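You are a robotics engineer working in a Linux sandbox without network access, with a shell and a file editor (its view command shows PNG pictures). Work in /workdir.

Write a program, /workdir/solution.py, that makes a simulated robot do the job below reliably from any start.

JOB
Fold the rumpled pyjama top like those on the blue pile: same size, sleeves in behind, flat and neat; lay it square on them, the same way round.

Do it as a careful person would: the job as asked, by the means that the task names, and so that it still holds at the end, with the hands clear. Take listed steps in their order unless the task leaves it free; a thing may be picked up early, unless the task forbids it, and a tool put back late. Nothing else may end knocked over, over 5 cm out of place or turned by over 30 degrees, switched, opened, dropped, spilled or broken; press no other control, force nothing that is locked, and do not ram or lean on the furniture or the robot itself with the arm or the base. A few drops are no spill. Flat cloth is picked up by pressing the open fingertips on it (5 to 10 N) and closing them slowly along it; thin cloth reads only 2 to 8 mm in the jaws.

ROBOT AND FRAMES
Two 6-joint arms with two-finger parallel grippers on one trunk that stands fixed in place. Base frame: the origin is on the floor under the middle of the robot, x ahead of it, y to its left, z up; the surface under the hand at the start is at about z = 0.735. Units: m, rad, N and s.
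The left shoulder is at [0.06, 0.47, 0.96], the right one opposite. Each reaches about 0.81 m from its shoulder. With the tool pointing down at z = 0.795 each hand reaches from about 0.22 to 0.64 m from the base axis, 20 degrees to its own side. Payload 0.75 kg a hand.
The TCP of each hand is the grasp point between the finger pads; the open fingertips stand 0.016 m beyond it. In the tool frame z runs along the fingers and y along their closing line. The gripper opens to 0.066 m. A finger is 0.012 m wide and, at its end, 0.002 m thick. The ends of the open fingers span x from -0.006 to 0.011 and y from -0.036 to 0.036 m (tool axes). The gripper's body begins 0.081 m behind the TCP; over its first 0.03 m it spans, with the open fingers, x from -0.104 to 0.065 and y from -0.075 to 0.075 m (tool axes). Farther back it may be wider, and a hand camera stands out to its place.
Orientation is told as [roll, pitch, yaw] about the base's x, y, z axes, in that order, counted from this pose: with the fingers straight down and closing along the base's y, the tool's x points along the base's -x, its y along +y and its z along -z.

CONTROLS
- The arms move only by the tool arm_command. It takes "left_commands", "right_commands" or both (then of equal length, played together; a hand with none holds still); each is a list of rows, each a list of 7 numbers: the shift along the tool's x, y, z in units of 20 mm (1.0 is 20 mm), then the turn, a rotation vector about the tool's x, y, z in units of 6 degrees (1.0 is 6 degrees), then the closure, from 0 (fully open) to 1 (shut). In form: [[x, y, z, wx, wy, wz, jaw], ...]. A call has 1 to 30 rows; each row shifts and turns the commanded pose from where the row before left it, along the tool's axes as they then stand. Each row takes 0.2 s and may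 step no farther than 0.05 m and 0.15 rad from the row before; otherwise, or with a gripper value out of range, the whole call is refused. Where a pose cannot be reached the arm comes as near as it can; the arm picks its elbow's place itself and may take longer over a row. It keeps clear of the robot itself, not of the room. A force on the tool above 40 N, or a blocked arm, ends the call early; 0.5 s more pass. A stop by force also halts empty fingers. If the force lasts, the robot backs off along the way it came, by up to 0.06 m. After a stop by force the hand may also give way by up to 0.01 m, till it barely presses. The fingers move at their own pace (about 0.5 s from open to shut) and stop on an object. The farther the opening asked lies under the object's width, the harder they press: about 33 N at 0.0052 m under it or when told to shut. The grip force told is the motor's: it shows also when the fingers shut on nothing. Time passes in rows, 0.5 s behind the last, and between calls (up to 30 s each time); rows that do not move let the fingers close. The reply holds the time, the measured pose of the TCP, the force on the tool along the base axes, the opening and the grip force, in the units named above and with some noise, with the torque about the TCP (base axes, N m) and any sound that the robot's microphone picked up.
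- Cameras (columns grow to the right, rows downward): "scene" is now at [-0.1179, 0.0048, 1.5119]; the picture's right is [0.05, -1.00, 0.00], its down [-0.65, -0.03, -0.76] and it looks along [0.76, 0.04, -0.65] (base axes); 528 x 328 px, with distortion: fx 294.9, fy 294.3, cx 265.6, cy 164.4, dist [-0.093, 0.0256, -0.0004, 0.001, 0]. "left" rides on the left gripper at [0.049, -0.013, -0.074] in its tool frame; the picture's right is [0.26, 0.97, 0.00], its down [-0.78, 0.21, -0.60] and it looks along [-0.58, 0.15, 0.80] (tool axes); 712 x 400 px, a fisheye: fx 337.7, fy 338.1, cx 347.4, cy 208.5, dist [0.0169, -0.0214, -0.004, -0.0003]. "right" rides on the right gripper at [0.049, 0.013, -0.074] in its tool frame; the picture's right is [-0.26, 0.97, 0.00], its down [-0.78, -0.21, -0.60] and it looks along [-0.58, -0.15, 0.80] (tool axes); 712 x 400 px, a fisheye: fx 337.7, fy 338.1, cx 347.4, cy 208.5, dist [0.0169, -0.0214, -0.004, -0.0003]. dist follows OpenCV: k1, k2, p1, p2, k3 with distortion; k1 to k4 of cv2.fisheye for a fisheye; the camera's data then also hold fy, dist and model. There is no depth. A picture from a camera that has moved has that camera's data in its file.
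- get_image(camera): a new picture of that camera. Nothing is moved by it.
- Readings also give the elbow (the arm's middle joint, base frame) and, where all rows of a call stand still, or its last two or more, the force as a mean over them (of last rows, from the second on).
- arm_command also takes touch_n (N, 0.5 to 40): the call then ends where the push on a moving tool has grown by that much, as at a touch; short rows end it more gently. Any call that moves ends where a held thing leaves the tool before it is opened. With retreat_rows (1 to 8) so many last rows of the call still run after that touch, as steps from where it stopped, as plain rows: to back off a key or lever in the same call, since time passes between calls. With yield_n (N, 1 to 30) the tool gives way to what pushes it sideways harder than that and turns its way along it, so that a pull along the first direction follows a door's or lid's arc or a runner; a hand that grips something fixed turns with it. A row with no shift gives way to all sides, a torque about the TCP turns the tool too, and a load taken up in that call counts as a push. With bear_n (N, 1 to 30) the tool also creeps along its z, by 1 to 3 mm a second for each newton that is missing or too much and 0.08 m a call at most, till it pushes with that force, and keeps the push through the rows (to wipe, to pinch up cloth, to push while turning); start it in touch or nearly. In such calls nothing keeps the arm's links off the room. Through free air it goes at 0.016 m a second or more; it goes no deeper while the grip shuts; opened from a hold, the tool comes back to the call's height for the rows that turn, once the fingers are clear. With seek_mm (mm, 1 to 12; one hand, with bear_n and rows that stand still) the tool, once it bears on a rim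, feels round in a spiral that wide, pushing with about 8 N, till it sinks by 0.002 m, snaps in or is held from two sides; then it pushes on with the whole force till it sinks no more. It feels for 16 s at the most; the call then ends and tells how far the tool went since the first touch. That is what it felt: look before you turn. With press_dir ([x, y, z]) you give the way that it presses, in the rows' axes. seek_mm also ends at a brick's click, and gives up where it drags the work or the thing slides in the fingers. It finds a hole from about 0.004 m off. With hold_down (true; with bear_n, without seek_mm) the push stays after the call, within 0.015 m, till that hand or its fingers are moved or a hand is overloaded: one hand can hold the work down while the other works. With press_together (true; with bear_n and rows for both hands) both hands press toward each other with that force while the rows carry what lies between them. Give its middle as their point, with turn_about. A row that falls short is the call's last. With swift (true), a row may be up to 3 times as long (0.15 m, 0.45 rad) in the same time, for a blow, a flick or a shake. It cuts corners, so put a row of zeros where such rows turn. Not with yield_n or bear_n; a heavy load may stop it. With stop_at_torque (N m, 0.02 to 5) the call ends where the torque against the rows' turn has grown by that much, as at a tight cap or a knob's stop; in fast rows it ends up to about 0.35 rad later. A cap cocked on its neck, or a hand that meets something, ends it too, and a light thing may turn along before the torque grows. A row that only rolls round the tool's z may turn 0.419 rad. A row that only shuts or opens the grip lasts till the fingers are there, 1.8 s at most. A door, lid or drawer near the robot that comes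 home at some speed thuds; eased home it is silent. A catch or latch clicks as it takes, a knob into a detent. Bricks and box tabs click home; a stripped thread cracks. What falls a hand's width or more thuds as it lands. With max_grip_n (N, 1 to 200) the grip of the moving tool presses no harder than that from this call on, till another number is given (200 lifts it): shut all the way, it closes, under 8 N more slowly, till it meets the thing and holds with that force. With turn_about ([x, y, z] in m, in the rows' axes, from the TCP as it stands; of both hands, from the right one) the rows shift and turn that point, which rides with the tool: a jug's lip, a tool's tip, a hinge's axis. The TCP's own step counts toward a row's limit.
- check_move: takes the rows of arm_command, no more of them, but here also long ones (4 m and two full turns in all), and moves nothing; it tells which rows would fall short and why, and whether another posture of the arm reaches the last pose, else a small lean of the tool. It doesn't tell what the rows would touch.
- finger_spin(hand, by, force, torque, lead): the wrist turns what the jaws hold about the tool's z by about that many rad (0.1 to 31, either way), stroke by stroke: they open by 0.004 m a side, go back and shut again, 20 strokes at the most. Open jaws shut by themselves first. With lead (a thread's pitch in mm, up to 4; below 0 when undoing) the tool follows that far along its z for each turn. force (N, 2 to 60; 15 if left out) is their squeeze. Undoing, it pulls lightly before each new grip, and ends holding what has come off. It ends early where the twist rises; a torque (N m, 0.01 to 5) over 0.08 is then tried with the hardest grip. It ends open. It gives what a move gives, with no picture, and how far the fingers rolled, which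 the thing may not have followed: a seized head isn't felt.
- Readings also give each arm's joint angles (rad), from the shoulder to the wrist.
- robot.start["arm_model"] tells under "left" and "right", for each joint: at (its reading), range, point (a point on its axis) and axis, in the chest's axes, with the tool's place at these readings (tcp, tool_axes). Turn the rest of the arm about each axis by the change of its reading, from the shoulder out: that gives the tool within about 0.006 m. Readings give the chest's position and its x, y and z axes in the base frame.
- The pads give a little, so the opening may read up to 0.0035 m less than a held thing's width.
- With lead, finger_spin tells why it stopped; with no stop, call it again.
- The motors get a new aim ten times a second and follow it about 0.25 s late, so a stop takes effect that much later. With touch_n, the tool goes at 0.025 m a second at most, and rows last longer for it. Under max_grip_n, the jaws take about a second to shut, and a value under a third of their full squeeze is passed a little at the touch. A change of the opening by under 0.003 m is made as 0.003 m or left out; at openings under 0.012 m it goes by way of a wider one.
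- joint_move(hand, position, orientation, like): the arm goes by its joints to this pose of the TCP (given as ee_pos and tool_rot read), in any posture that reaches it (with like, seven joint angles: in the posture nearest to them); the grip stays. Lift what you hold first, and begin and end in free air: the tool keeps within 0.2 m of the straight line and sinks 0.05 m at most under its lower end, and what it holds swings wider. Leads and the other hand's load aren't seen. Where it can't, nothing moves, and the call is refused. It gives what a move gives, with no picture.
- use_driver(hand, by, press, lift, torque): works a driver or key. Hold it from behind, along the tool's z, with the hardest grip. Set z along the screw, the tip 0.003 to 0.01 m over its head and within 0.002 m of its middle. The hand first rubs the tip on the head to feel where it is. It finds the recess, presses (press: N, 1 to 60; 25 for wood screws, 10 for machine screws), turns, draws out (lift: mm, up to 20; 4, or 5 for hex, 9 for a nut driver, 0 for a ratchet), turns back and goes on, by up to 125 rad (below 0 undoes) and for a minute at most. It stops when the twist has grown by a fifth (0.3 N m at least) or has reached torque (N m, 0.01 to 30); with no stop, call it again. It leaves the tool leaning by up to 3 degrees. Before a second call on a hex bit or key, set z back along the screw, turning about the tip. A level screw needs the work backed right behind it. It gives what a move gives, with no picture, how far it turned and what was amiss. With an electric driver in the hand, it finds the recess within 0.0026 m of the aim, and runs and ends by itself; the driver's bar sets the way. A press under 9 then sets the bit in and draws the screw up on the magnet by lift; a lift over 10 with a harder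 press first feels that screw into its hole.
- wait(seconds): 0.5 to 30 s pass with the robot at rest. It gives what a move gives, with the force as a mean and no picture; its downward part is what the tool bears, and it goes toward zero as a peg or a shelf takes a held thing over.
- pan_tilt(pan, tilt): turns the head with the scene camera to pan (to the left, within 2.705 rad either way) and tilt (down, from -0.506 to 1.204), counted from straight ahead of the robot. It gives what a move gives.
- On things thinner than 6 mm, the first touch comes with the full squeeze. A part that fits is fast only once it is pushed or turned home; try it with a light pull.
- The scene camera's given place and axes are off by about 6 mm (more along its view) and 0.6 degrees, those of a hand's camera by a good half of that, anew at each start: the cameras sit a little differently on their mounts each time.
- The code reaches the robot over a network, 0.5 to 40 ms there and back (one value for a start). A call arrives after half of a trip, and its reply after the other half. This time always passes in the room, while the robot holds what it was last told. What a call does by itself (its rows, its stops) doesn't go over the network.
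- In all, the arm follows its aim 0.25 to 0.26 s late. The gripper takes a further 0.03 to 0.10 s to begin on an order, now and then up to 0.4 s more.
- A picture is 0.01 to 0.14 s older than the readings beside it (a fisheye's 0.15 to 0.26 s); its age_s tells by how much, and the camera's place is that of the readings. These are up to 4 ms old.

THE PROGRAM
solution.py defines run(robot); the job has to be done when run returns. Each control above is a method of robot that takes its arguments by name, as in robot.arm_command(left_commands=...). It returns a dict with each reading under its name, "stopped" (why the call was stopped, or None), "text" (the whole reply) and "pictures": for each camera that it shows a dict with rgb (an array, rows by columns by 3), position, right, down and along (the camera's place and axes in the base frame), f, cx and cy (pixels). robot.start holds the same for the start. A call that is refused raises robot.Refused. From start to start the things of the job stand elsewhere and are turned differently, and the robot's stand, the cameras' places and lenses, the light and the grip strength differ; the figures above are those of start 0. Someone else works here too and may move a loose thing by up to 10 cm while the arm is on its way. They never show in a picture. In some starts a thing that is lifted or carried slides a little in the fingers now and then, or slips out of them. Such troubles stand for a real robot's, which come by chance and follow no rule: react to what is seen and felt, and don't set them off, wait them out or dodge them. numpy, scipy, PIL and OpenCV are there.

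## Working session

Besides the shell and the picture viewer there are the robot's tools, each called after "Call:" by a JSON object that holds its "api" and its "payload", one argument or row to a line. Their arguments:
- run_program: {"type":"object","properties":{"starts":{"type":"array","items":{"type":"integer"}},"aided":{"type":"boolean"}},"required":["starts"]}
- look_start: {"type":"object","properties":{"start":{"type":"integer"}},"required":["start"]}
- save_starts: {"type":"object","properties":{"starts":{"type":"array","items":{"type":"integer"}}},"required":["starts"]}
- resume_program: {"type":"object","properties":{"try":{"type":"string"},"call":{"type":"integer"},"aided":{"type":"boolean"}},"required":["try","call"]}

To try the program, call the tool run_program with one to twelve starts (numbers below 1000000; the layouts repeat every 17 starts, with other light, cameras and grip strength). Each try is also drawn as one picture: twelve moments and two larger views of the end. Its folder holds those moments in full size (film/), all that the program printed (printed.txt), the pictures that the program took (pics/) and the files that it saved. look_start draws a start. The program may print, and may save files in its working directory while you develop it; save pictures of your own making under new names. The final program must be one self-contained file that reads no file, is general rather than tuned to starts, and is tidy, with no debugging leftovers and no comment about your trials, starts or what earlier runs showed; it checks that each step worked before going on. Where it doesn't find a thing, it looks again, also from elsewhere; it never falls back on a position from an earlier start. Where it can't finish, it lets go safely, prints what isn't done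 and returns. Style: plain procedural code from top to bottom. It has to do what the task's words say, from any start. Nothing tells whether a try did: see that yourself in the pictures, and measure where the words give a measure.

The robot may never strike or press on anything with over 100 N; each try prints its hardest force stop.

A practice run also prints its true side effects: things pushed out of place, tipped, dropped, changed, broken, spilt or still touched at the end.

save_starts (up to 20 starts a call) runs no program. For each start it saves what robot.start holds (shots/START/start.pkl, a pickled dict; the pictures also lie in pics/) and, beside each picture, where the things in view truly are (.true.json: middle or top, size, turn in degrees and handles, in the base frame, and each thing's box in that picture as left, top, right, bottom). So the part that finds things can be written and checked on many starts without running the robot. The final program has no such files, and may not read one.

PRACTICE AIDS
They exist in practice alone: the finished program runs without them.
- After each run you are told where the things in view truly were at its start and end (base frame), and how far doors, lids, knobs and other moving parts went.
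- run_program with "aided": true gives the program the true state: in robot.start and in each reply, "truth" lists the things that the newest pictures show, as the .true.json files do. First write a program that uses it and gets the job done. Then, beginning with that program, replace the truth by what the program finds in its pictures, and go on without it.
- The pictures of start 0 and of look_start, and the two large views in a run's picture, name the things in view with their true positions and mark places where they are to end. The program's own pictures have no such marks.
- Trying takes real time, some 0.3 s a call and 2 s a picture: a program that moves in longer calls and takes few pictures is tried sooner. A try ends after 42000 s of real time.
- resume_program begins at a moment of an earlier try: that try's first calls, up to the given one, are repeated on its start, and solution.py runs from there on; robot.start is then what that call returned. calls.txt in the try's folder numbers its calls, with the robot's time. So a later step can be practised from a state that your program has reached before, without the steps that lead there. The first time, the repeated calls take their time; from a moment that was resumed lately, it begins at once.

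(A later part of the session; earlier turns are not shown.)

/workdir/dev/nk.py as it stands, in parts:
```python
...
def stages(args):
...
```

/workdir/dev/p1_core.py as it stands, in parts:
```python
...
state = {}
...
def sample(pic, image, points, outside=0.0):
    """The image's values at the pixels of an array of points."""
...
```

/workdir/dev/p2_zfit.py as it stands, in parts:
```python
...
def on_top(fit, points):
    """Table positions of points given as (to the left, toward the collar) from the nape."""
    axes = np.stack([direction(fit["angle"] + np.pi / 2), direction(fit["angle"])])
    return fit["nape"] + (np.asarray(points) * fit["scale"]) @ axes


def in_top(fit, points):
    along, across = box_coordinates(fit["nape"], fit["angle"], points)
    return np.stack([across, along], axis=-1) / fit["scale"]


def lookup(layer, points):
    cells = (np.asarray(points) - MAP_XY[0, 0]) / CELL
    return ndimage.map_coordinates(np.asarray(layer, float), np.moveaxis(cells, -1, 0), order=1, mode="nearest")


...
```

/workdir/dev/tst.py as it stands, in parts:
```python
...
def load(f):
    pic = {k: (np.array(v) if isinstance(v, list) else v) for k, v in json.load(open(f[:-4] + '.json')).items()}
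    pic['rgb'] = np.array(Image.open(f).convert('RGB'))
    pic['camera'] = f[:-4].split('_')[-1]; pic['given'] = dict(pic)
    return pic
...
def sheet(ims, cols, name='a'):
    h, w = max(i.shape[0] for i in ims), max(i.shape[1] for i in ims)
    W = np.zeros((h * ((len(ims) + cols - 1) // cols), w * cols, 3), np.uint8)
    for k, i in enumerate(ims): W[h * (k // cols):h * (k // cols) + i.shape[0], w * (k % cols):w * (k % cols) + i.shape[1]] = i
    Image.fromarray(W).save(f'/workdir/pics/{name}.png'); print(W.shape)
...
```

```bash
cd /workdir/dev; cat p5_fold.py p6_pile.py
```

```text
# ---------------------------------------------------------------- folding

HEM_SHORT = 0.027       # of the nape, where the hem is laid
HEM_INSET, SHOULDER_INSET = 0.026, 0.042
RIDGE = 0.009           # a fold comes to lie so much farther in than it was pinched
SIDE_INSET = 0.022
STRIP_WIDTH = {"left": 0.174, "right": 0.181}     # at the hem, which is to lie hidden, and at the sleeves
HELD_WIDTH = 0.166      # the same while the hands still draw the fold tight
OPENING = 0.05
SWEEP = [(0.47, 0.365, 1.1), (0.335, 0.28, 0.9)]  # way out, height and pitch: shallow, so that the lowest tip trails


def inside_corner(mask, start, end, aside, from_end, from_side):
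    """The spot that lies so far within the cloth's outline toward the headings `end` and `aside`."""
    spot = start + (way_out(mask, start, aside) - from_side) * direction(aside)
    return spot + (way_out(mask, spot, end) - from_end) * direction(end)


def seam_grip(mask, fit):
    """The right hand's grip on the far shoulder's seam, where the fold line meets it."""
    spot, out = on_top(fit, (FOLD_LINE - 0.005, -0.05)), fit["angle"] + 0.25
    return plan_edge_grip("right", spot + (way_out(mask, spot, out) - 0.033) * direction(out), out, 0.043, 0.7)


def tip_grip(hand, mask, way):
    tip, inner = tip_of(mask, direction(way))
    return plan_edge_grip(hand, tip + 0.033 * unit(inner - tip), heading(tip - inner), 0.043, 1.5)


def hang_between(front, middle, gap):
    """Lift the top and stretch it crosswise; a function for the hands' poses from there on, or None if one has lost it."""
    turn = heading(place("left") - place("right"))
    yaws = {hand: heading(tool_axes(hand, *state["aim"][hand])[:, 1]) - turn for hand in HANDS}

    def hold(way, height, pitch):
        x = min(front + way, 0.735)
        return {hand: tip_pose(hand, (x, middle + SIDE[hand] * gap / 2), height, yaws[hand], (pitch, 0.0)) for hand in HANDS}
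    follow({hand: (at(place(hand), max(place(hand)[2], TABLE_Z + 0.115)), angles_of(hand)) for hand in HANDS},
           hold(0.27, 0.47, 1.0), rest=2)
    if all(holding(hand) for hand in HANDS):
        return hold
    put_down()
    return None


def lay_out(gap):
    """Draw the top onto the table and let go with one hand; that hand, or None."""
    hold = hang_between(state["edge"] + 0.008, state["lane"][0] + 0.01 + DIAGONAL / 2, gap)
    if hold is None:
        return None
    upper, lower = hanging_widths()
    hand = "left" if lower > 0.9 * upper else "right"       # at an even width it hangs from both sleeves
    follow(*[hold(*step) for step in SWEEP + [(0.07, 0.08, 0.3), (0.0, 0.058, 0.0), (0.035, 0.05, 0.0)]])
    let_go([hand])
    park([hand])
    return hand


def draw_over(gap):
    """Draw the top onto the table by the held fold line: it lies turned over, with that side folded onto it."""
    hem = max(min(state["lane"][1] - 0.036, 0.125), state["lane"][0] + 0.035 + gap)
    hold = hang_between(max(state["edge"] - 0.04, CHEST_FRONT), hem - gap / 2, gap)
    if hold is not None:
        note_view()
        follow(*[hold(*step) for step in SWEEP + [(0.095, 0.05, 0.42), (0.045, 0.018, 0.3)]])
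        let_go()


def turn_over(view, fit):
    """Take both ends of the far fold line and turn the top over; False if the pinch failed."""
    across, end = fit["angle"] + np.pi / 2, fit["angle"] + np.pi
    spots = {"left": inside_corner(view["mask"], on_top(fit, (0.05, 0.05 - LENGTH)), end, across, HEM_INSET, BODY - FOLD_LINE - RIDGE / 2),
             "right": on_top(fit, (FOLD_LINE + RIDGE, -SHOULDER_INSET))}
    grips = {hand: plan_grip(hand, spot, across, OPENING, 1.5) for hand, spot in spots.items()}
    if not pinch(grips, view):
        return False
    draw_over(np.clip(np.linalg.norm(grips["left"]["spot"] - grips["right"]["spot"]) + 0.016, 0.36, 0.41))
    return True


def spread():
    """Lay the top out, changing one hold at a time, till the left hand has the hem and the right one a shoulder.

    True if it was then drawn onto the table with its collar to the right."""
    gap = shake_out()
    for _ in range(4):
        hand, gap = gap and lay_out(gap), None
        for _ in range(2):
            view = hand and view_of(table_picture())
            if not view:
                break
            fit = fit_top(view["mask"], (), COLLAR_RIGHT + 0.47, 0.8)
            tell(fit)
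            if hand == "right" and fit["score"] > 0.35 and min(fit["shows"][part, FAR] for part in ("shoulder", "sleeve", "side")) > 0.5:
                if fit["shows"]["hem", FAR] > 0.7:
                    let_go(["left"])
                    return turn_over(view, fit)
                if pinch({hand: seam_grip(view["mask"], fit)}, view):
                    draw_over(0.385)
                    return True
            elif pinch({hand: tip_grip(hand, view["mask"], 0.6 if hand == "left" else -0.35)}, view):
                gap = min(hands_apart() + 0.025, DIAGONAL - 0.015)
                break
    put_down()
    return False


def widths_along(mask, fit, ways):
    """How wide the top lies, so far below its nape."""
    spots = on_top(fit, [(0.0, -way) for way in ways])
    return np.array([sum(way_out(mask, spot, fit["angle"] + side * np.pi / 2) for side in (NEAR, FAR)) for spot in spots])


def fold_side(view, fit):
    """Fold the open side over the back, by its sleeve and its corner of the hem."""
    mask, out = view["mask"], fit["angle"] + np.pi / 2
    outward = direction(out)
    hem = inside_corner(mask, on_top(fit, (0.1, 0.03 - LENGTH)), fit["angle"] + np.pi, out, 0.02, 0.038)
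    sleeve = on_top(fit, (0.18, -0.116))
    sleeve += (way_out(mask, sleeve, out) - 0.032) * outward
    grips = {"left": plan_edge_grip("left", hem, out, OPENING, 0.6), "right": plan_edge_grip("right", sleeve, out - 0.25, OPENING, 0.6)}
    radius = {hand: way_out(mask, spot, out + np.pi) - STRIP_WIDTH[hand] + 0.002 * SIDE[hand]
              for hand, spot in zip(HANDS, (hem, sleeve))}
    note('radius', radius)
    if not pinch(grips, view):
        return False

    def over(share, rise, height, lean):
        return {hand: tip_pose(hand, grip["spot"] - share * (2 * radius[hand] + 0.02) * outward, rise * (radius[hand] + 0.025) + height,
                               grip["yaw"] - 2 * lean * wrap(heading(grip["out"]) - out), (1 - lean) * grip["lean"] + 0.5 * lean * outward)
                for hand, grip in grips.items()}
    follow(over(0.05, 0.45, 0.035, 0.0), over(0.45, 0.7, 0.03, 0.4), over(0.8, 0.3, 0.025, 0.9), over(1.0, 0.0, 0.02, 1.0), step=0.025)
    settle(HANDS)
    strip = cloth_map(second_look(view), TABLE_Z + 0.012)[0] & (np.abs(in_top(fit, MAP_XY)[..., 0]) < 0.16)
    excess = np.median(widths_along(strip, fit, (0.19, 0.23, 0.27))) - HELD_WIDTH
    note('excess', excess)
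    if excess > 0.003:
        radius = {"left": radius["left"] + min(excess, 0.025) / 2, "right": radius["right"] + min(excess, 0.025)}
        follow(over(1.0, 0.0, 0.028, 1.0), over(1.0, 0.0, 0.02, 1.0), step=0.02)
    note_view(HANDS)
    let_go(back=0.05)
    return True


def fold_hem_over(view, fit):
    """Lift the hem by its corners, which draws the collar within reach, and lay it on the shoulders."""
    mask, along, end = view["mask"], direction(fit["angle"]), fit["angle"] + np.pi
    middle, grips, depths = on_top(fit, (0.0, 0.04 - LENGTH)), {}, {}
    for hand, slant, from_end, from_side in (("left", 0.0, 0.038, SIDE_INSET), ("right", 0.78, 0.029, 0.036)):
        for depth in from_end + np.arange(0, 0.03, 0.004):
            inner = inside_corner(mask, middle, end, end - SIDE[hand] * np.pi / 2, depth, from_side)
            grips[hand], depths[hand] = plan_edge_grip(hand, inner, end + slant, OPENING, 0.5, dip=0.1), depth
            if grips[hand]:
                break
    if not pinch(grips, view):
        return False

    def hold(spots, way, height, share):
        poses, lean = {}, {"left": 0.25, "right": 0.65 - 0.3 * share}       # the lean keeps the hands apart
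        for hand, grip in grips.items():
            spot = spots[hand] + way * along
            yaw = grip["yaw"] - 2 * share * wrap(heading(grip["out"]) - end)
            poses[hand] = tip_pose(hand, spot, height, yaw, (1 - share) * grip["lean"] + share * lean[hand] * direction(arm_heading(hand, spot)))
        return poses
    starts = {hand: grip["inner"] + grip["offset"] for hand, grip in grips.items()}
    follow(hold(starts, -0.02, 0.1, 0.2), hold(starts, -0.06, 0.215, 0.4), hold(starts, 0.07, 0.14, 0.6), step=0.035, rest=1)
    drawn = find_again(second_look(view), view, fit["nape"] - 0.02 * along, -0.145 * along, 70)
    if drawn is None:
        drawn = -0.145 * along
    hem_middle = in_top(fit, middle + (way_out(mask, middle, end - np.pi / 2) - way_out(mask, middle, end + np.pi / 2)) / 2 * direction(end - np.pi / 2))[0]
    offset = np.mean([grip["offset"] for grip in grips.values()], axis=0)
    goals = {hand: on_top(fit, (in_top(fit, grip["inner"])[0] - hem_middle + 0.006 * SIDE[hand], -HEM_SHORT - depths[hand])) + drawn + offset
             for hand, grip in grips.items()}
    note('drawn', drawn, goals)
    take_bearings(HANDS)
    follow(hold(goals, -0.03, 0.09, 0.9), hold(goals, 0.003, 0.05, 1.0), hold(goals, 0.003, 0.027, 1.0), step=0.03)
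    settle(HANDS)
    nape = fit["nape"] + drawn
    packet = cloth_map(second_look(view), TABLE_Z + 0.012)[0] & (np.linalg.norm(MAP_XY - nape, axis=-1) < 0.26)
    lack = 2 * way_out(packet, nape, end) - way_out(mask, fit["nape"], end) - 0.01
    note('lack', lack)
    if abs(lack) > 0.008:
        follow(*[hold(goals, 0.003 + np.clip(lack, -0.02, 0.035), height, 1.0) for height in (0.036, 0.027)], step=0.02)
    note_view(HANDS)
    wipe_off({"left": along, "right": direction(fit["angle"] - 0.5)}, 0.066)
    return True


# ---------------------------------------------------------------- onto the pile

SCOOP_DEPTH = 0.063     # how much of the open end the fingers gather
LANE_WIDTH = 0.53       # the room for spreading and folding
PRINT_BACK = 0.05       # from the middle of a folded top to its print


def find_packet(mask, near_angle):
    """The rectangle around the folded top: its middle, its heading, its size and how well the top fills it."""
    cloth = MAP_XY[mask]
    boxes = []
    for angle in near_angle + np.radians(np.arange(-40, 41)):
        ends = np.percentile(np.stack(box_coordinates(0.0, angle, cloth)), [1, 99], axis=1)
        size = (ends[1] - ends[0]) / 0.98
        middle = ends.mean(axis=0) @ np.stack([direction(angle), direction(angle + np.pi / 2)])
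        boxes.append({"centre": middle, "angle": angle, "size": size, "fill": len(cloth) * CELL ** 2 / size.prod()})
    return max(boxes, key=lambda box: box["fill"])


def print_centre(pic, box, z):
    """The middle of the pale print on a folded top that lies at height z; None if it doesn't show."""
    near = box["centre"] - PRINT_BACK * direction(box["angle"])
    grid = np.stack(np.meshgrid(*[np.arange(-100, 101) * 0.001] * 2, indexing="ij"), axis=-1)
    points = np.dstack([near + grid, np.full(grid.shape[:2], z)])
    blue, light = sample(pic, blueness(pic), points), sample(pic, hues(pic)[2], points)
    if (blue > 0.7).mean() < 0.2:
        return None
    pale = (blue < 0.6) & (light > 1.15 * np.median(light[blue > 0.7]))
    labels, _ = ndimage.label(pale)
    pale &= ~np.isin(labels, np.hstack([labels[0], labels[-1], labels[:, 0], labels[:, -1]]))
    if pale.sum() < 700:
        return None
    corners = cv2.minAreaRect(np.argwhere(largest(ndimage.binary_closing(pale, iterations=4))).astype(np.float32))
    return near + (np.array(corners[0]) - 100) * 0.001


def still_there(box, z):
    """Whether a folded top still lies where it was seen, as far as the arm leaves it in view."""
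    pic = picture("scene")
    along, across = box_coordinates(box["centre"], box["angle"])
    rim = (np.abs(beyond_folded_top(along, across) + 0.027) < 0.007) & (np.hypot(along + PRINT_BACK, across) > 0.065)
    rim &= sample(pic, lit_pixels(pic), map_points(z)) > 0.9
    bare = sample(pic, blueness(pic), map_points(z))[rim] < 0.25
    note('bare', bare.sum(), len(bare))
    return bare.sum() <= 0.12 * len(bare)


def out_of_place(box, goal, distance, angle):
    return np.linalg.norm(box["centre"] - goal["centre"]) > distance or abs(wrap(box["angle"] - goal["angle"])) > angle


def slide(hand, box, top, goal):
    """Press the open fingertips on the middle of a flat thing and move it over the table; False if it has gone."""
    spot, turn = box["centre"], wrap(goal["angle"] - box["angle"])
    way = goal["centre"] - spot + 0.016 * unit(goal["centre"] - spot)       # the hand and the thing lag behind
    turn += 0.1 * np.tanh(turn / 0.1)
    yaw = (arm_heading(hand, spot) + arm_heading(hand, spot + way) - turn) / 2

    def pose(share, height):
        return (*tip_pose(hand, spot + share * way, top - TABLE_Z + height, yaw + share * turn, (0.0, 0.0)), 0.0)
    follow({hand: pose(0.0, 0.1)}, {hand: pose(0.0, 0.012)})
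    found = still_there(box, top)
    if found:
        count = int(max(np.linalg.norm(way) / 0.02, abs(turn) / 0.09)) + 1
        shares = np.append(np.zeros(5), np.linspace(0, 1, min(count + 1, 25)))
        play({hand: [pose(share, 0.012) for share in shares]}, bear_n=14.0)
    rise([hand], 0.11)
    return found


def slide_pile(goal):
    moved = slide("left", state["pile"], pile_top(), goal)
    if moved:
        state["home"] = state["home"] or state["pile"]
        state["pile"] = goal
    return moved


def make_room():
    """Slide the pile to where it stood, or so much farther to the left as the spread top needs."""
    for _ in range(3):
        if survey(0.02) is None:
            return
        home = state["home"] or state["pile"]
        lack = LANE_WIDTH - (right_end(home) - state["lane"][0])
        goal = dict(home, centre=home["centre"] + [0.0, max(lack, 0.0)])
        if not out_of_place(state["pile"], goal, 0.05, 0.4) or slide_pile(goal):
            return


def return_pile():
    """Slide the pile back to where it stood; True if it is seen there."""
    for _ in range(4):
        park()
        seen = locate_pile(table_picture())
        if not state["home"] or not out_of_place(state["pile"], state["home"], 0.03, 0.3):
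            state["home"] = None
            return seen
        slide_pile(state["home"])
    park()
    return False


def lift_packet(view, packet):
    """Scoop up both corners of the folded top's open end and lift it clear; the grips, or None."""
    end, grips = packet["angle"], {}
    for hand in HANDS:
        aside = end - SIDE[hand] * np.pi / 2
        inner = packet["centre"] + (packet["size"][0] / 2 - SCOOP_DEPTH) * direction(end)
        inner += (way_out(view["mask"], inner, aside) - SIDE_INSET) * direction(aside)
        grip = plan_edge_grip(hand, inner, end, FULL_OPENING, 0.3, SIDE[hand] * np.pi / 2, dip=0.2)
        grips[hand] = grip and dict(grip, scoop=0.25)
    if not pinch(grips, view, BOTH_HALVES, BOTH_HALVES):
        return None
    note_view(HANDS)
    way_back = [{hand: state["aim"][hand] for hand in HANDS}]
    for way, height in ((0.015, 0.07), (0.06, packet["size"][0] - SCOOP_DEPTH + 0.07)):
        way_back.insert(0, {hand: grip_pose(hand, grip, height, -way * direction(end)) for hand, grip in grips.items()})
        follow(way_back[0], step=0.035)
        if not all(holding(hand, BOTH_HALVES) for hand in HANDS) or height < 0.1 and not still_there(state["pile"], PILE_TOP):
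            follow(*way_back[1:], step=0.03)
            wipe_off({hand: direction(end) for hand in HANDS}, 0.066)
            return None
    return grips


def lay_on_pile(packet, grips):
    """Lower the hanging packet's fold onto the pile's and draw the rest over it, front up; again if it lies askew."""
    pile, hanging = state["pile"], packet["size"][0] - SCOOP_DEPTH
    pivot = pile["centre"] + (SEEN_SIZE[0] / 2 - 0.005 - SCOOP_DEPTH) * direction(pile["angle"])

    def over_pile(angle, way, height):
        poses = {}
        for hand, grip in grips.items():
            across = box_coordinates(packet["centre"], packet["angle"], grip["inner"])[1] - 0.003 * SIDE[hand]
            spot = pivot + grip["offset"] + way * direction(angle) - across * direction(angle + np.pi / 2)
            poses[hand] = tip_pose(hand, spot, PILE_TOP - TABLE_Z + height, grip["yaw"] + wrap(angle - packet["angle"] - np.pi),
                                   0.03 * direction(arm_heading(hand, spot)) + APART * direction(angle - SIDE[hand] * np.pi / 2))
        return poses
    angle, arc = pile["angle"], [(-0.01 - hanging, hanging), (-0.125, 0.135), (-0.025, 0.055)]
    for attempt in range(3):
        follow(*[over_pile(angle, *step) for step in arc[::-1] if attempt],
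               over_pile(angle, -0.005 - hanging, hanging + 0.05), step=0.03, rest=2)
        if not all(holding(hand) for hand in HANDS):
            put_down()
            return False
        settle(HANDS)
        note_view()
        follow(*[over_pile(angle, *step) for step in arc], over_pile(angle, 0.006, 0.022), step=0.025)
        settle(HANDS)
        over = np.maximum(outline_of(picture("scene"), pile, PILE_TOP + 0.02) - state["bare"], 0)
        askew = over[1, 4:].mean() - over[3, :3].mean()
        note('over', askew, str(np.round(over * 1000).astype(int).tolist()))
        if abs(askew) < 0.01:
            break
        angle += np.clip(askew / 0.2, -0.15, 0.15)
    wipe_off({hand: direction(angle) for hand in HANDS}, 0.075)
    return True


def smooth_out():
    """Stroke the top on the pile lightly from its print over its collar."""
    pile = state["pile"]

    def pose(way, height):
        poses = {}
        for hand in HANDS:
            aside = pile["angle"] + SIDE[hand] * np.pi / 2
            spot = pile["centre"] + way * direction(pile["angle"]) + 0.055 * direction(aside)
            lean = 0.3 * direction(pile["angle"] - SIDE[hand] * 1.3)
            poses[hand] = (*tip_pose(hand, spot, PILE_TOP - TABLE_Z + height, aside, lean), closure(0.004))
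        return poses
    follow(pose(-0.03, 0.08), pose(-0.03, 0.022), rest=1)
    settle(HANDS)
    follow(pose(0.115, 0.014), step=0.014)
    rise(HANDS, 0.08)


def lies_square():
    """Whether the top on the pile shows its print over the pile's own, and nothing of it sticks out."""
    park()
    pic, pile = table_picture(), state["pile"]
    spot = print_centre(pic, pile, pile_top())
    over = outline_of(pic, pile, pile_top()) - state["bare"]
    stray = cloth_map(pic, pile_top())[0] & ~pile_shadow(pic, pile, pile_top(), 0.018)
    stray = ndimage.binary_opening(stray, np.ones((3, 3))).sum() * CELL ** 2
    note('square', spot is not None and np.array(box_coordinates(state["print"], pile["angle"], spot)), stray, str(np.round(over * 1000).astype(int).tolist()))
    inspect()
    if spot is None or (np.abs(box_coordinates(state["print"], pile["angle"], spot)) > [0.022, 0.035]).any():
        return False
    return stray < 0.0003 and over.max() < 0.022 and (over[1] + over[3, ::-1]).max() < 0.028


def take_off_pile():
    """Lift a badly laid top off the pile and put it down beside it."""
    hand = "right" if state["pile"]["centre"][1] < 0.2 else "left"
    for height in (0.007, 0.001):
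        if grab(hand, state["pile"]["centre"], PILE_TOP + height):
            follow({hand: (at(place(hand), 1.25), tilted(1.0))})
            put_down()
            state["stacked"] = False
            return True
    return False
```

```bash
cd /workdir/dev; cat p8_begin.py xt.py xv.py x15.py xr.py hooks.py nk.py
```

```text
# ---------------------------------------------------------------- the job

def begin(robot):
    state.clear()
    state.update(robot=robot, reading=robot.start, cast={}, aim={}, jaw={hand: 0.0 for hand in HANDS},
                 ways={hand: np.zeros(2) for hand in HANDS}, mount=np.zeros(6), sightings=[], pile=None, home=None, stacked=False)
    for hand in HANDS:
        aim_as_measured(hand)
    for camera, pic in robot.start["pictures"].items():
        learn_table_colour(dict(pic, camera=camera))


def is_neat_strip(view, fit):
    widths = widths_along(view["mask"], fit, (0.05, 0.13, 0.21, 0.3, 0.39))
    note('widths', widths)
    return fit["score"] > 0.66 and widths[:3].min() > 0.16 and widths.min() > 0.145 and widths.max() < 0.2


def lies_flat(fit):
    return (fit["score"] > 0.72 and fit["scale"][1] > 0.955
            and all(share > (0.3 if name == "sleeve" else 0.55) for (name, _), share in fit["shows"].items()))


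def fold():
    """Turn the spread top till it lies face down with one side folded in, fold in the other side and then the hem.

    Returns the heading of its collar, or None."""
    steps = []
    for _ in range(7):
        view = survey()
        if view is None:
            break
        fit = fit_top(view["mask"], (NEAR, FAR) if fold_side in steps else (NEAR,), COLLAR_RIGHT)
        tell(fit)
        if fold_side in steps:
            step = is_neat_strip(view, fit) and fold_hem_over
        elif lies_flat(fit) and not face_up(view, fit):
            step = fold_side
        else:
            step = len(steps) < 4 and fit["score"] > 0.5 and fit["shows"]["shoulder", FAR] > 0.5 and turn_over
        if not step:
            break
        if step(view, fit):
            steps.append(step)
        if fold_hem_over in steps:
            return fit["angle"]
    return None


def stack(angle):
    """Bring the folded top and the pile side by side, where both hands reach them, and lay the one on the other."""
    for _ in range(8):
        view = survey(0.014)
        if view is None:
            return False
        packet = find_packet(view["mask"], angle)
        if packet["fill"] < 0.88 or (np.abs(packet["size"] - [0.224, 0.18]) > 0.02).any():
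            return False
        angle = packet["angle"]
        beside = {"centre": np.array([state["edge"] + 0.18, -0.135]), "angle": np.pi + 0.05}
        close = {"centre": np.array([state["edge"] + 0.145, 0.11]), "angle": 0.0}
        if out_of_place(packet, beside, 0.035, 0.25):
            if slide("right", packet, TABLE_Z + 0.01, beside):
                angle = beside["angle"]
        elif out_of_place(state["pile"], close, 0.035, 0.25):
            slide_pile(close)
        else:
            state["print"] = print_centre(view["pic"], state["pile"], PILE_TOP)
            state["bare"] = outline_of(view["pic"], state["pile"], PILE_TOP)
            grips = state["print"] is not None and lift_packet(view, packet)
            if grips:
                state["stacked"] = lay_on_pile(packet, grips)
                return state["stacked"]
    return False


def run(robot):
    begin(robot)
    done = False
    for attempt in range(V['attempts']):
        if state["stacked"] and not take_off_pile():
            break
        make_room()
        angle = fold() if spread() else None
        done = angle is not None and stack(angle) and lies_square()
        if done or state['reading']['t'] > V['time']:
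            break
    back = return_pile()
    if not done:
        print("Not done: the top does not lie neatly folded on the pile.")
    if not back:
        print("Not done: the pile is not seen back in its place.")


TRACE = ['pick_heap', 'lowest_from_hand', 'find_lowest', 'take_lowest', 'shake_out', 'lay_out', 'draw_over', 'spread', 'lift_packet', 'find_again', 'pinch', 'find_packet', 'turn_over', 'fold_side', 'fold_hem_over', 'lay_on_pile', 'slide', 'return_pile']
def note_view(hands=()):
    picture('scene')
    for h in hands: picture(h)
def tell(fit):
    note('fit', f"{fit['score']:.2f}", fit['nape'], round(np.degrees(fit['angle'])), fit['scale'], ' '.join(f'{k[0][:3]}{k[1]}:{v:.1f}' for k, v in sorted(fit['shows'].items())), 'lane', np.array(state['lane']), 'mount', state['mount'])
import os as _os
def ticket(variants):
    for k in range(100):
        try:
            _os.mkdir(f'/tmp/tickets/{k}'); break
        except FileExistsError: pass
        except Exception as e:
            print('ticket', e); k = 0; break
    print('variant', k, variants[k % len(variants)])
    return variants[k % len(variants)]
def inspect():
    c = state['pile']['centre']
    p = at(c - 0.13 * direction(arm_heading('left', c)), 0.99)
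    follow({'left': (p, tilted(0.0), 0.0)}, rest=1); picture('left')
    park()
def true_state(label):
    state.pop('truth', None); turn_head(0.1, 0.85)
    picture('scene')
    if 'truth' not in state: return
    T = state['truth']; p = max(state['true_pile'], key=lambda p: p['centre'][2])
    a = np.radians(p['yaw'] + 90); A = np.array([[np.cos(a), np.sin(a)], [-np.sin(a), np.cos(a)]])
    f = lambda q: np.round(np.append(A @ (np.array(q[:2]) - p['centre'][:2]), q[2] - 0.777) * 1000).astype(int).tolist()
    note('TRUE', label, 'centre', f(T['centre']), 'top', round((T['top_z'] - 0.777) * 1000), 'corners', sorted(f(c) for c in T['corners']), 'neck', f(T['neck']), 'hem', f(T['own_corners'][0]), f(T['own_corners'][1]), T['lies_open'])
def side_view(c=None):
    c = state['pile']['centre'] if c is None else c
    p = np.array([c[0] - 0.075, c[1] - 0.19, 0.805])
    follow({'right': (p + 0.12 * UP, tilted(0.9), 0.0)}, {'right': (p, tilted(0.9), 0.0)}, rest=1); picture('right')
    rise(['right'], 0.12)
V = dict(attempts=8, time=280)


def run(robot):
    resume(robot, '041_start63')
    state.update(stacked=False, home=None, pile=dict(centre=np.array([0.389, 0.107]), angle=0.06))
    if not stack(np.pi): return
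    smooth_out()
    side_view(); park(); true_state('stroked'); lies_square()


def resume(robot, src=None, jaws=(0.0, 0.0)):
    state.clear()
    try:
        state.update(_pickle.load(open(f'/workdir/runs/{src}/state.pkl', 'rb')))
    except Exception as e:
        print('no state', e)
        state.update(cast={}, edge=0.25)
    state.update(robot=robot, reading=robot.start, aim={}, ways={h: np.zeros(2) for h in HANDS}, jaw=dict(zip(HANDS, jaws)))
    state.setdefault('home', None); state.setdefault('stacked', False)
    state.pop('head', None)
    for hand in HANDS:
        aim_as_measured(hand)
    if not state['cast']:
        for c in ('scene',) + HANDS: learn_table_colour(picture(c))
def corners():
    table_picture()
    return np.array(state['truth']['own_corners'])[:, :2]
def away(hands=HANDS):
    follow({h: (place(h) + 0.1 * UP, angles_of(h)) for h in hands}, {h: (np.array([0.36, SIDE[h] * 0.36, 1.02]), tilted(0.2), 0.0) for h in hands})
def carry(goals, height):
    """fingertips to the spots at that height, keeping the tool's yaw"""
    leg = {}
    for h, spot in goals.items():
        closing = heading(tool_axes(h, *state['aim'][h])[:, 1])
        ang = pinch_angles(h, spot, closing, angles_of(h)[2])
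        if ang is None: ang = angles_of(h)
        leg[h] = (over(h, spot, ang, height), ang)
    return leg


# ======== dev hooks
import time as _time, pickle as _pickle
_LOG = open('log.txt', 'w')
_T0 = _time.time()
np.set_printoptions(precision=3, suppress=True, linewidth=220)
def note(*a):
    print(f"{state['reading']['t']:6.1f} {_time.time()-_T0:5.0f}", *a, file=_LOG, flush=True)
def _short(v):
    if isinstance(v, np.ndarray): return str(v) if v.size < 10 else f'<{v.shape}>'
    if isinstance(v, dict): return '<pic>' if 'rgb' in v else '{' + ', '.join(f'{k}:{_short(x)}' for k, x in v.items()) + '}'
    if isinstance(v, (list, tuple)): return '(' + ', '.join(_short(x) for x in v[:8]) + ')'
    if isinstance(v, (float, np.floating)): return f'{v:.3f}'
    return str(v)
def _trace(name):
    f = globals()[name]
    def g(*a, **k):
        r = f(*a, **k)
        note('<', name, _short(a)[:150], '->', _short(r)[:400])
        return r
    globals()[name] = g
class _Spy:
    def __init__(self, robot): self.robot, self.start, self.Refused, self.n = robot, robot.start, robot.Refused, 0
    def __getattr__(self, name):
        def call(**k):
            r = getattr(self.robot, name)(**k); self.n += 1
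            if name == 'get_image':
                T = [t for t in r.get('truth', []) if 'rumpled py' in t['name']]
                if T: state['truth'] = T[0]
                P = [t for t in r.get('truth', []) if t['name'].startswith('folded py')]
                if P: state['true_pile'] = P
                import glob, os
                last = sorted(glob.glob('pics/*' + k['camera'] + '.png'))[-1:]
                note(f'  #{self.n} pic', [os.path.basename(x)[:-4] for x in last], *([T[0].get('own_corners'), T[0].get('neck'), T[0].get('lies_open')] if T else []), *(['pile'] + [(*t['centre'], t['yaw'] + 90) for t in P] if k['camera'] == 'scene' else []))
            elif name == 'arm_command':
                s = ''
                for h in HANDS:
                    if h + '_commands' in k:
                        p = np.array(r[h + '_ee_pos'])
                        s += f" {h[0]}{p} e{np.round((p - state['aim'][h][0]) * 1000)} F{np.round(r[h + '_contact_force'])} w{r[h + '_width'] * 1000:.1f} q4={r[h + '_joint angles'][4]:.1f}"
                extra = [l for l in r['text'].split('\n') if not l.startswith(('left_', 'right_', 'chest', 'head', 't:', 'left joints', 'right joints', 'stops so'))]
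                state['reading'] = r
                note(f'  #{self.n}', len(next(v for q, v in k.items() if 'commands' in q)), s, *(['!!'] + extra if extra else []))
            return r
        return call
_run = run
def run(robot):
    for n in TRACE: _trace(n)
    try:
        _run(_Spy(robot))
    except Exception:
        import traceback
        note(traceback.format_exc()); print('EXC', traceback.format_exc().splitlines()[-1][:150])
    finally:
        _pickle.dump({k: v for k, v in state.items() if k != 'robot'}, open('state.pkl', 'wb'))
# nk.py RUN:START... : collar's place across the flat top and the strip
exec(open('/workdir/dev/tst.py').read())
import ast
def note(*a): pass
def stages(args):
  for arg in args:
    r,s=arg.split(':'); run=f'/workdir/runs/{int(r):03d}_start{s}'; st=pickle.load(open(run+'/state.pkl','rb')); L=open(run+'/log.txt').read().split('\n')
    state.update(st); state['stacked']=False; last=None; after=None
    for i,l in enumerate(L):
        m=re.search(r"^ *([\d.]+).*pic \['(\w+_scene)'\]( (\[\[.*\]\]) (\[.*?\]))?",l)
        if m: last=m
        m=re.search(r"^ *[\d.]+ +\d+ pile .*array\(\[(.*)\]\).*float64\((.*)\)",l)
        if m: state['pile']=dict(centre=np.array([float(x) for x in m.group(1).split(',')]),angle=float(m.group(2)))
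        if '< draw_over' in l: after=(NEAR,)
        if '< fold_side' in l and 'True' in l[-8:]: after=(NEAR,FAR)
        if re.search(r'\d fit ',l) and after:
            mount=np.array([float(x) for x in re.search(r'mount \[(.*)\]',l).group(1).split()])
            pic=remounted(load(f'{run}/pics/{last.group(2)}.png'),mount); v=view_of(pic); fit=fit_top(v['mask'],after,COLLAR_RIGHT); after=None
            yield f'{arg} t{float(last.group(1)):.0f}',v,fit,last.group(3) and np.array(ast.literal_eval(last.group(4))+[ast.literal_eval(last.group(5))])
if __name__=='__main__':
  ims=[]
  for name,v,fit,T in stages(sys.argv[1:]):
    out=fit['angle']+np.pi/2; spots=on_top(fit,[(0,-w) for w in (0.04,0.1,0.2,0.3,0.39)])
    W=lambda a: np.round([1000*way_out(v['mask'],p,a) for p in spots]).astype(int)
    pr=(np.linalg.norm(in_top(fit, MAP_XY[v["print"]]) - PRINT_SPOT, axis=1) < 0.05).sum()*4
    print(name,len(fit['folded']),f"{fit['score']:.2f}",'neck',np.round(in_top(fit,T[4,:2])*1000),'near',W(out+np.pi),'far',W(out),'print',pr, *(['collar',round(collar_offset(v['mask'],fit)*1000)] if 'collar_offset' in globals() else []))
    e=state['edge']-0.25; im=map_image(v['pic']); draw_fit(im,fit,fit['folded']); cv2.circle(im,tuple(int(x) for x in cellxy(T[4,:2])),2,(255,0,255),-1)
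    im=np.ascontiguousarray(im[int((0.08+e)/CELL):int((0.5+e)/CELL),int((0.18+e)/CELL):int((0.71+e)/CELL)][::-1,::-1][:208,:264]); cv2.putText(im,name,(3,12),0,0.4,(0,0,0)); ims.append(im)
  sheet(ims,6)
```

```bash
cd /workdir/dev; mkdir -p old/v14; cp p[0-8]_*.py old/v14/; ls ../runs | tail -30; time python3 nk.py 41:55 41:58 41:56 41:63 41:51 41:54 2>&1 | tail -40
```

```text
037_start22
037_start23
037_start27
037_start30
038_start18
038_start19
038_start21
038_start22
038_start24
038_start25
039_start36
039_start38
039_start39
039_start41
039_start43
039_start46
040_start36
040_start38
040_start39
040_start41
040_start43
040_start46
041_start51
041_start54
041_start55
041_start56
041_start58
041_start63
042_start63
043_start63
41:55 t315 1 0.60 neck [-20.  -8.] near [ 78  82 105 119 118] far [153 237 155 153 149] print 0
41:55 t339 1 0.75 neck [23.  6.] near [89 89 90 91 86] far [158 243 162 163 159] print 1672
41:55 t363 1 0.92 neck [4. 2.] near [83 89 92 92 87] far [156 237 163 159 157] print 0
41:55 t391 2 0.86 neck [1. 3.] near [85 88 87 86 86] far [98 94 86 83 74] print 0
41:58 t96 1 0.69 neck [-18.  -6.] near [ 92  87  76  83 102] far [176 237 154 151 145] print 388
41:58 t119 1 0.50 neck [17. 10.] near [78 86 89 88 85] far [134 189 179 209 130] print 0
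41:56 t95 1 0.72 neck [-28.   7.] near [86 85 90 91 89] far [171 222 153 158 163] print 0
41:56 t118 1 0.87 neck [ 6. 12.] near [101  97  93  88  84] far [152 238 153 158 160] print 0
41:56 t141 2 0.82 neck [13.  8.] near [95 92 89 86 87] far [99 93 88 81 71] print 0
41:63 t95 1 0.76 neck [-33.  -8.] near [84 86 89 87 92] far [164 214 152 157 161] print 0
41:63 t119 1 0.84 neck [ 8. -1.] near [103  98  94  88  83] far [145 239 157 158 159] print 0
41:63 t148 2 0.95 neck [25.  2.] near [92 89 86 83 84] far [84 87 84 85 80] print 0
41:51 t87 1 0.71 neck [-23.   4.] near [82 83 88 92 89] far [163 235 161 160 143] print 508
41:51 t111 1 0.94 neck [5. 6.] near [89 90 86 86 90] far [145 232 152 156 154] print 0
41:51 t133 2 0.89 neck [5. 5.] near [91 89 89 86 83] far [89 89 88 80 65] print 0
41:54 t78 1 0.76 neck [-34.  -4.] near [87 89 88 86 96] far [169 223 158 158 152] print 400
41:54 t100 2 0.96 neck [-16.   1.] near [84 85 86 82 81] far [85 87 84 85 81] print 68
41:54 t299 1 0.72 neck [-21. -18.] near [85 89 92 98 97] far [157 230 159 161 155] print 0
41:54 t328 1 0.83 neck [10. -3.] near [86 90 91 87 86] far [152 236 159 162 166] print 1060
41:54 t354 1 0.73 neck [-10.  -5.] near [78 85 86 89 88] far [151 178 154 155 161] print 0
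41:54 t378 1 0.76 neck [ 7. -0.] near [88 89 89 86 85] far [142 164 159 157 156] print 1044
41:54 t402 1 0.76 neck [ 8. -4.] near [79 85 88 89 88] far [139 164 154 156 158] print 0
(832, 1584, 3)
real	0m7.002s
user	0m6.529s
sys	0m0.557s
```

View /workdir/pics/a.png

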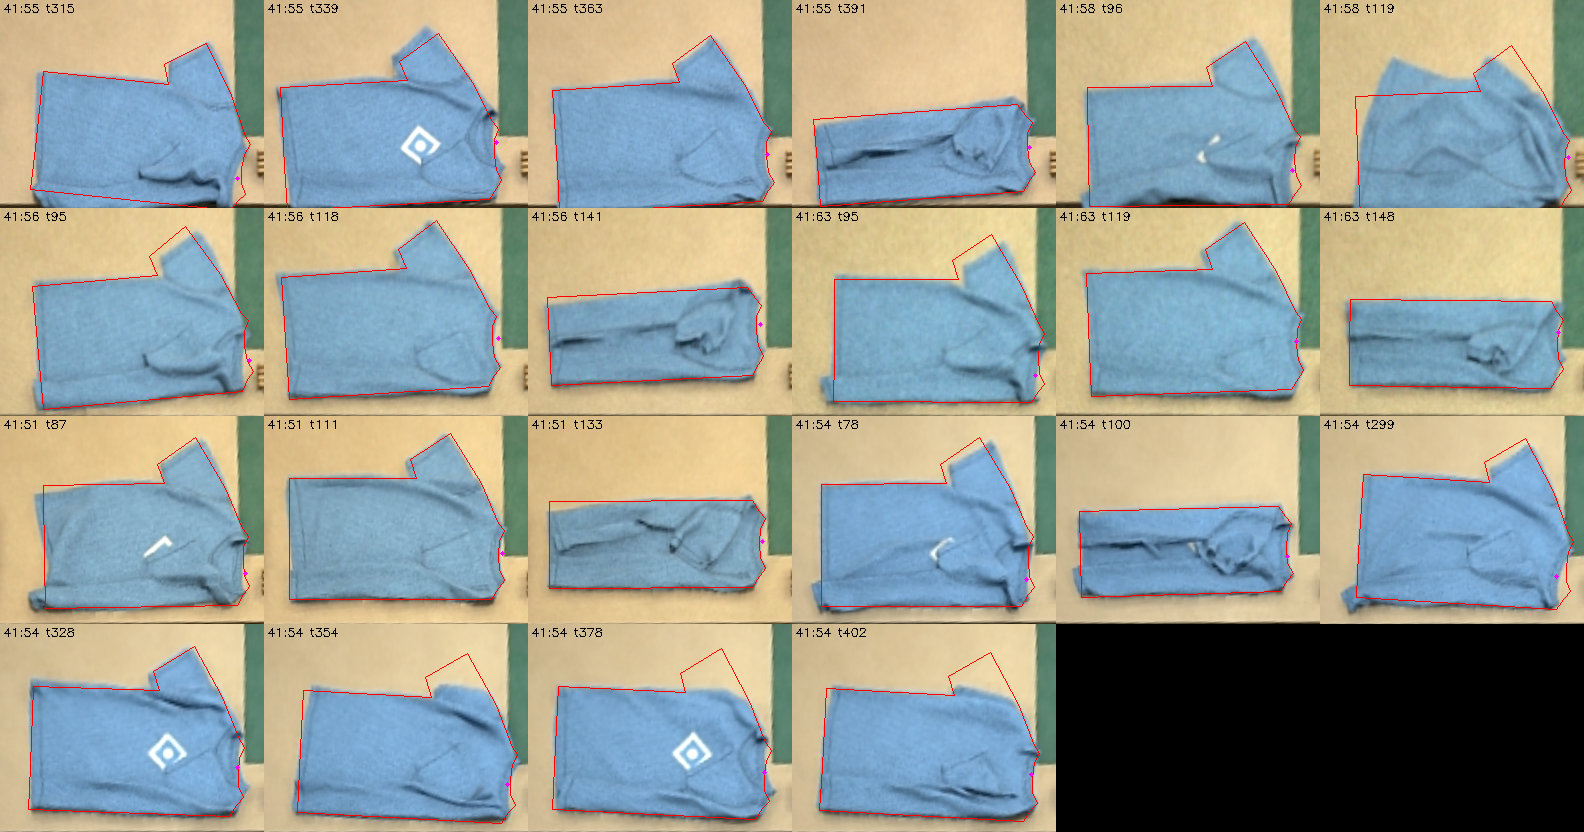

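```bash
cd /workdir/dev; cat > /tmp/prof.py <<'EOF'
import sys
src=open('/workdir/dev/nk.py').read().split("if __name__")[0]
exec(src)
args=['41:55','41:58','41:56','41:63','41:51','41:54']+[f'{r}:{s}' for r in (40,39) for s in (36,38,39,41,43,46)]
data=[]
for a in args:
    try:
        for name,v,fit,T in stages([a]):
            if T is None: continue
            data.append((name,v,fit,T,dict(cast=state['cast'],edge=state['edge'])))
    except Exception as e: print(a,e)
pickle.dump(data,open('/tmp/stages.pkl','wb')); print(len(data))
EOF
python3 /tmp/prof.py
cat > /tmp/prof2.py <<'EOF'
exec(open('/workdir/dev/tst.py').read())
data=pickle.load(open('/tmp/stages.pkl','rb')); ims=[]
for name,v,fit,T,st in data:
    if fit['score']<0.7: continue
    state.update(st)
    a,b=np.meshgrid(np.arange(-0.11,0.13,0.001),np.arange(0.04,-0.08,-0.001))
    P=on_top(fit,np.dstack([a,b])); pts=np.dstack([P,np.full(a.shape,v['z'])])
    im=np.clip(sample(v['pic'],v['pic']['rgb'],pts),0,255).astype(np.uint8).copy()
    m=lookup(v['mask'],P)>0.5
    im[m^ndimage.binary_erosion(m)]=(255,0,0)
    n=in_top(fit,T[4,:2]); cv2.circle(im,(int((n[0]+0.11)*1000),int((0.04-n[1])*1000)),2,(255,0,255),-1)
    cv2.putText(im,name+f' {len(fit["folded"])}',(3,12),0,0.4,(0,0,0)); ims.append(im)
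sheet(ims,6)
EOF
python3 /tmp/prof2.py
```

```text
60
(960, 1440, 3)
```

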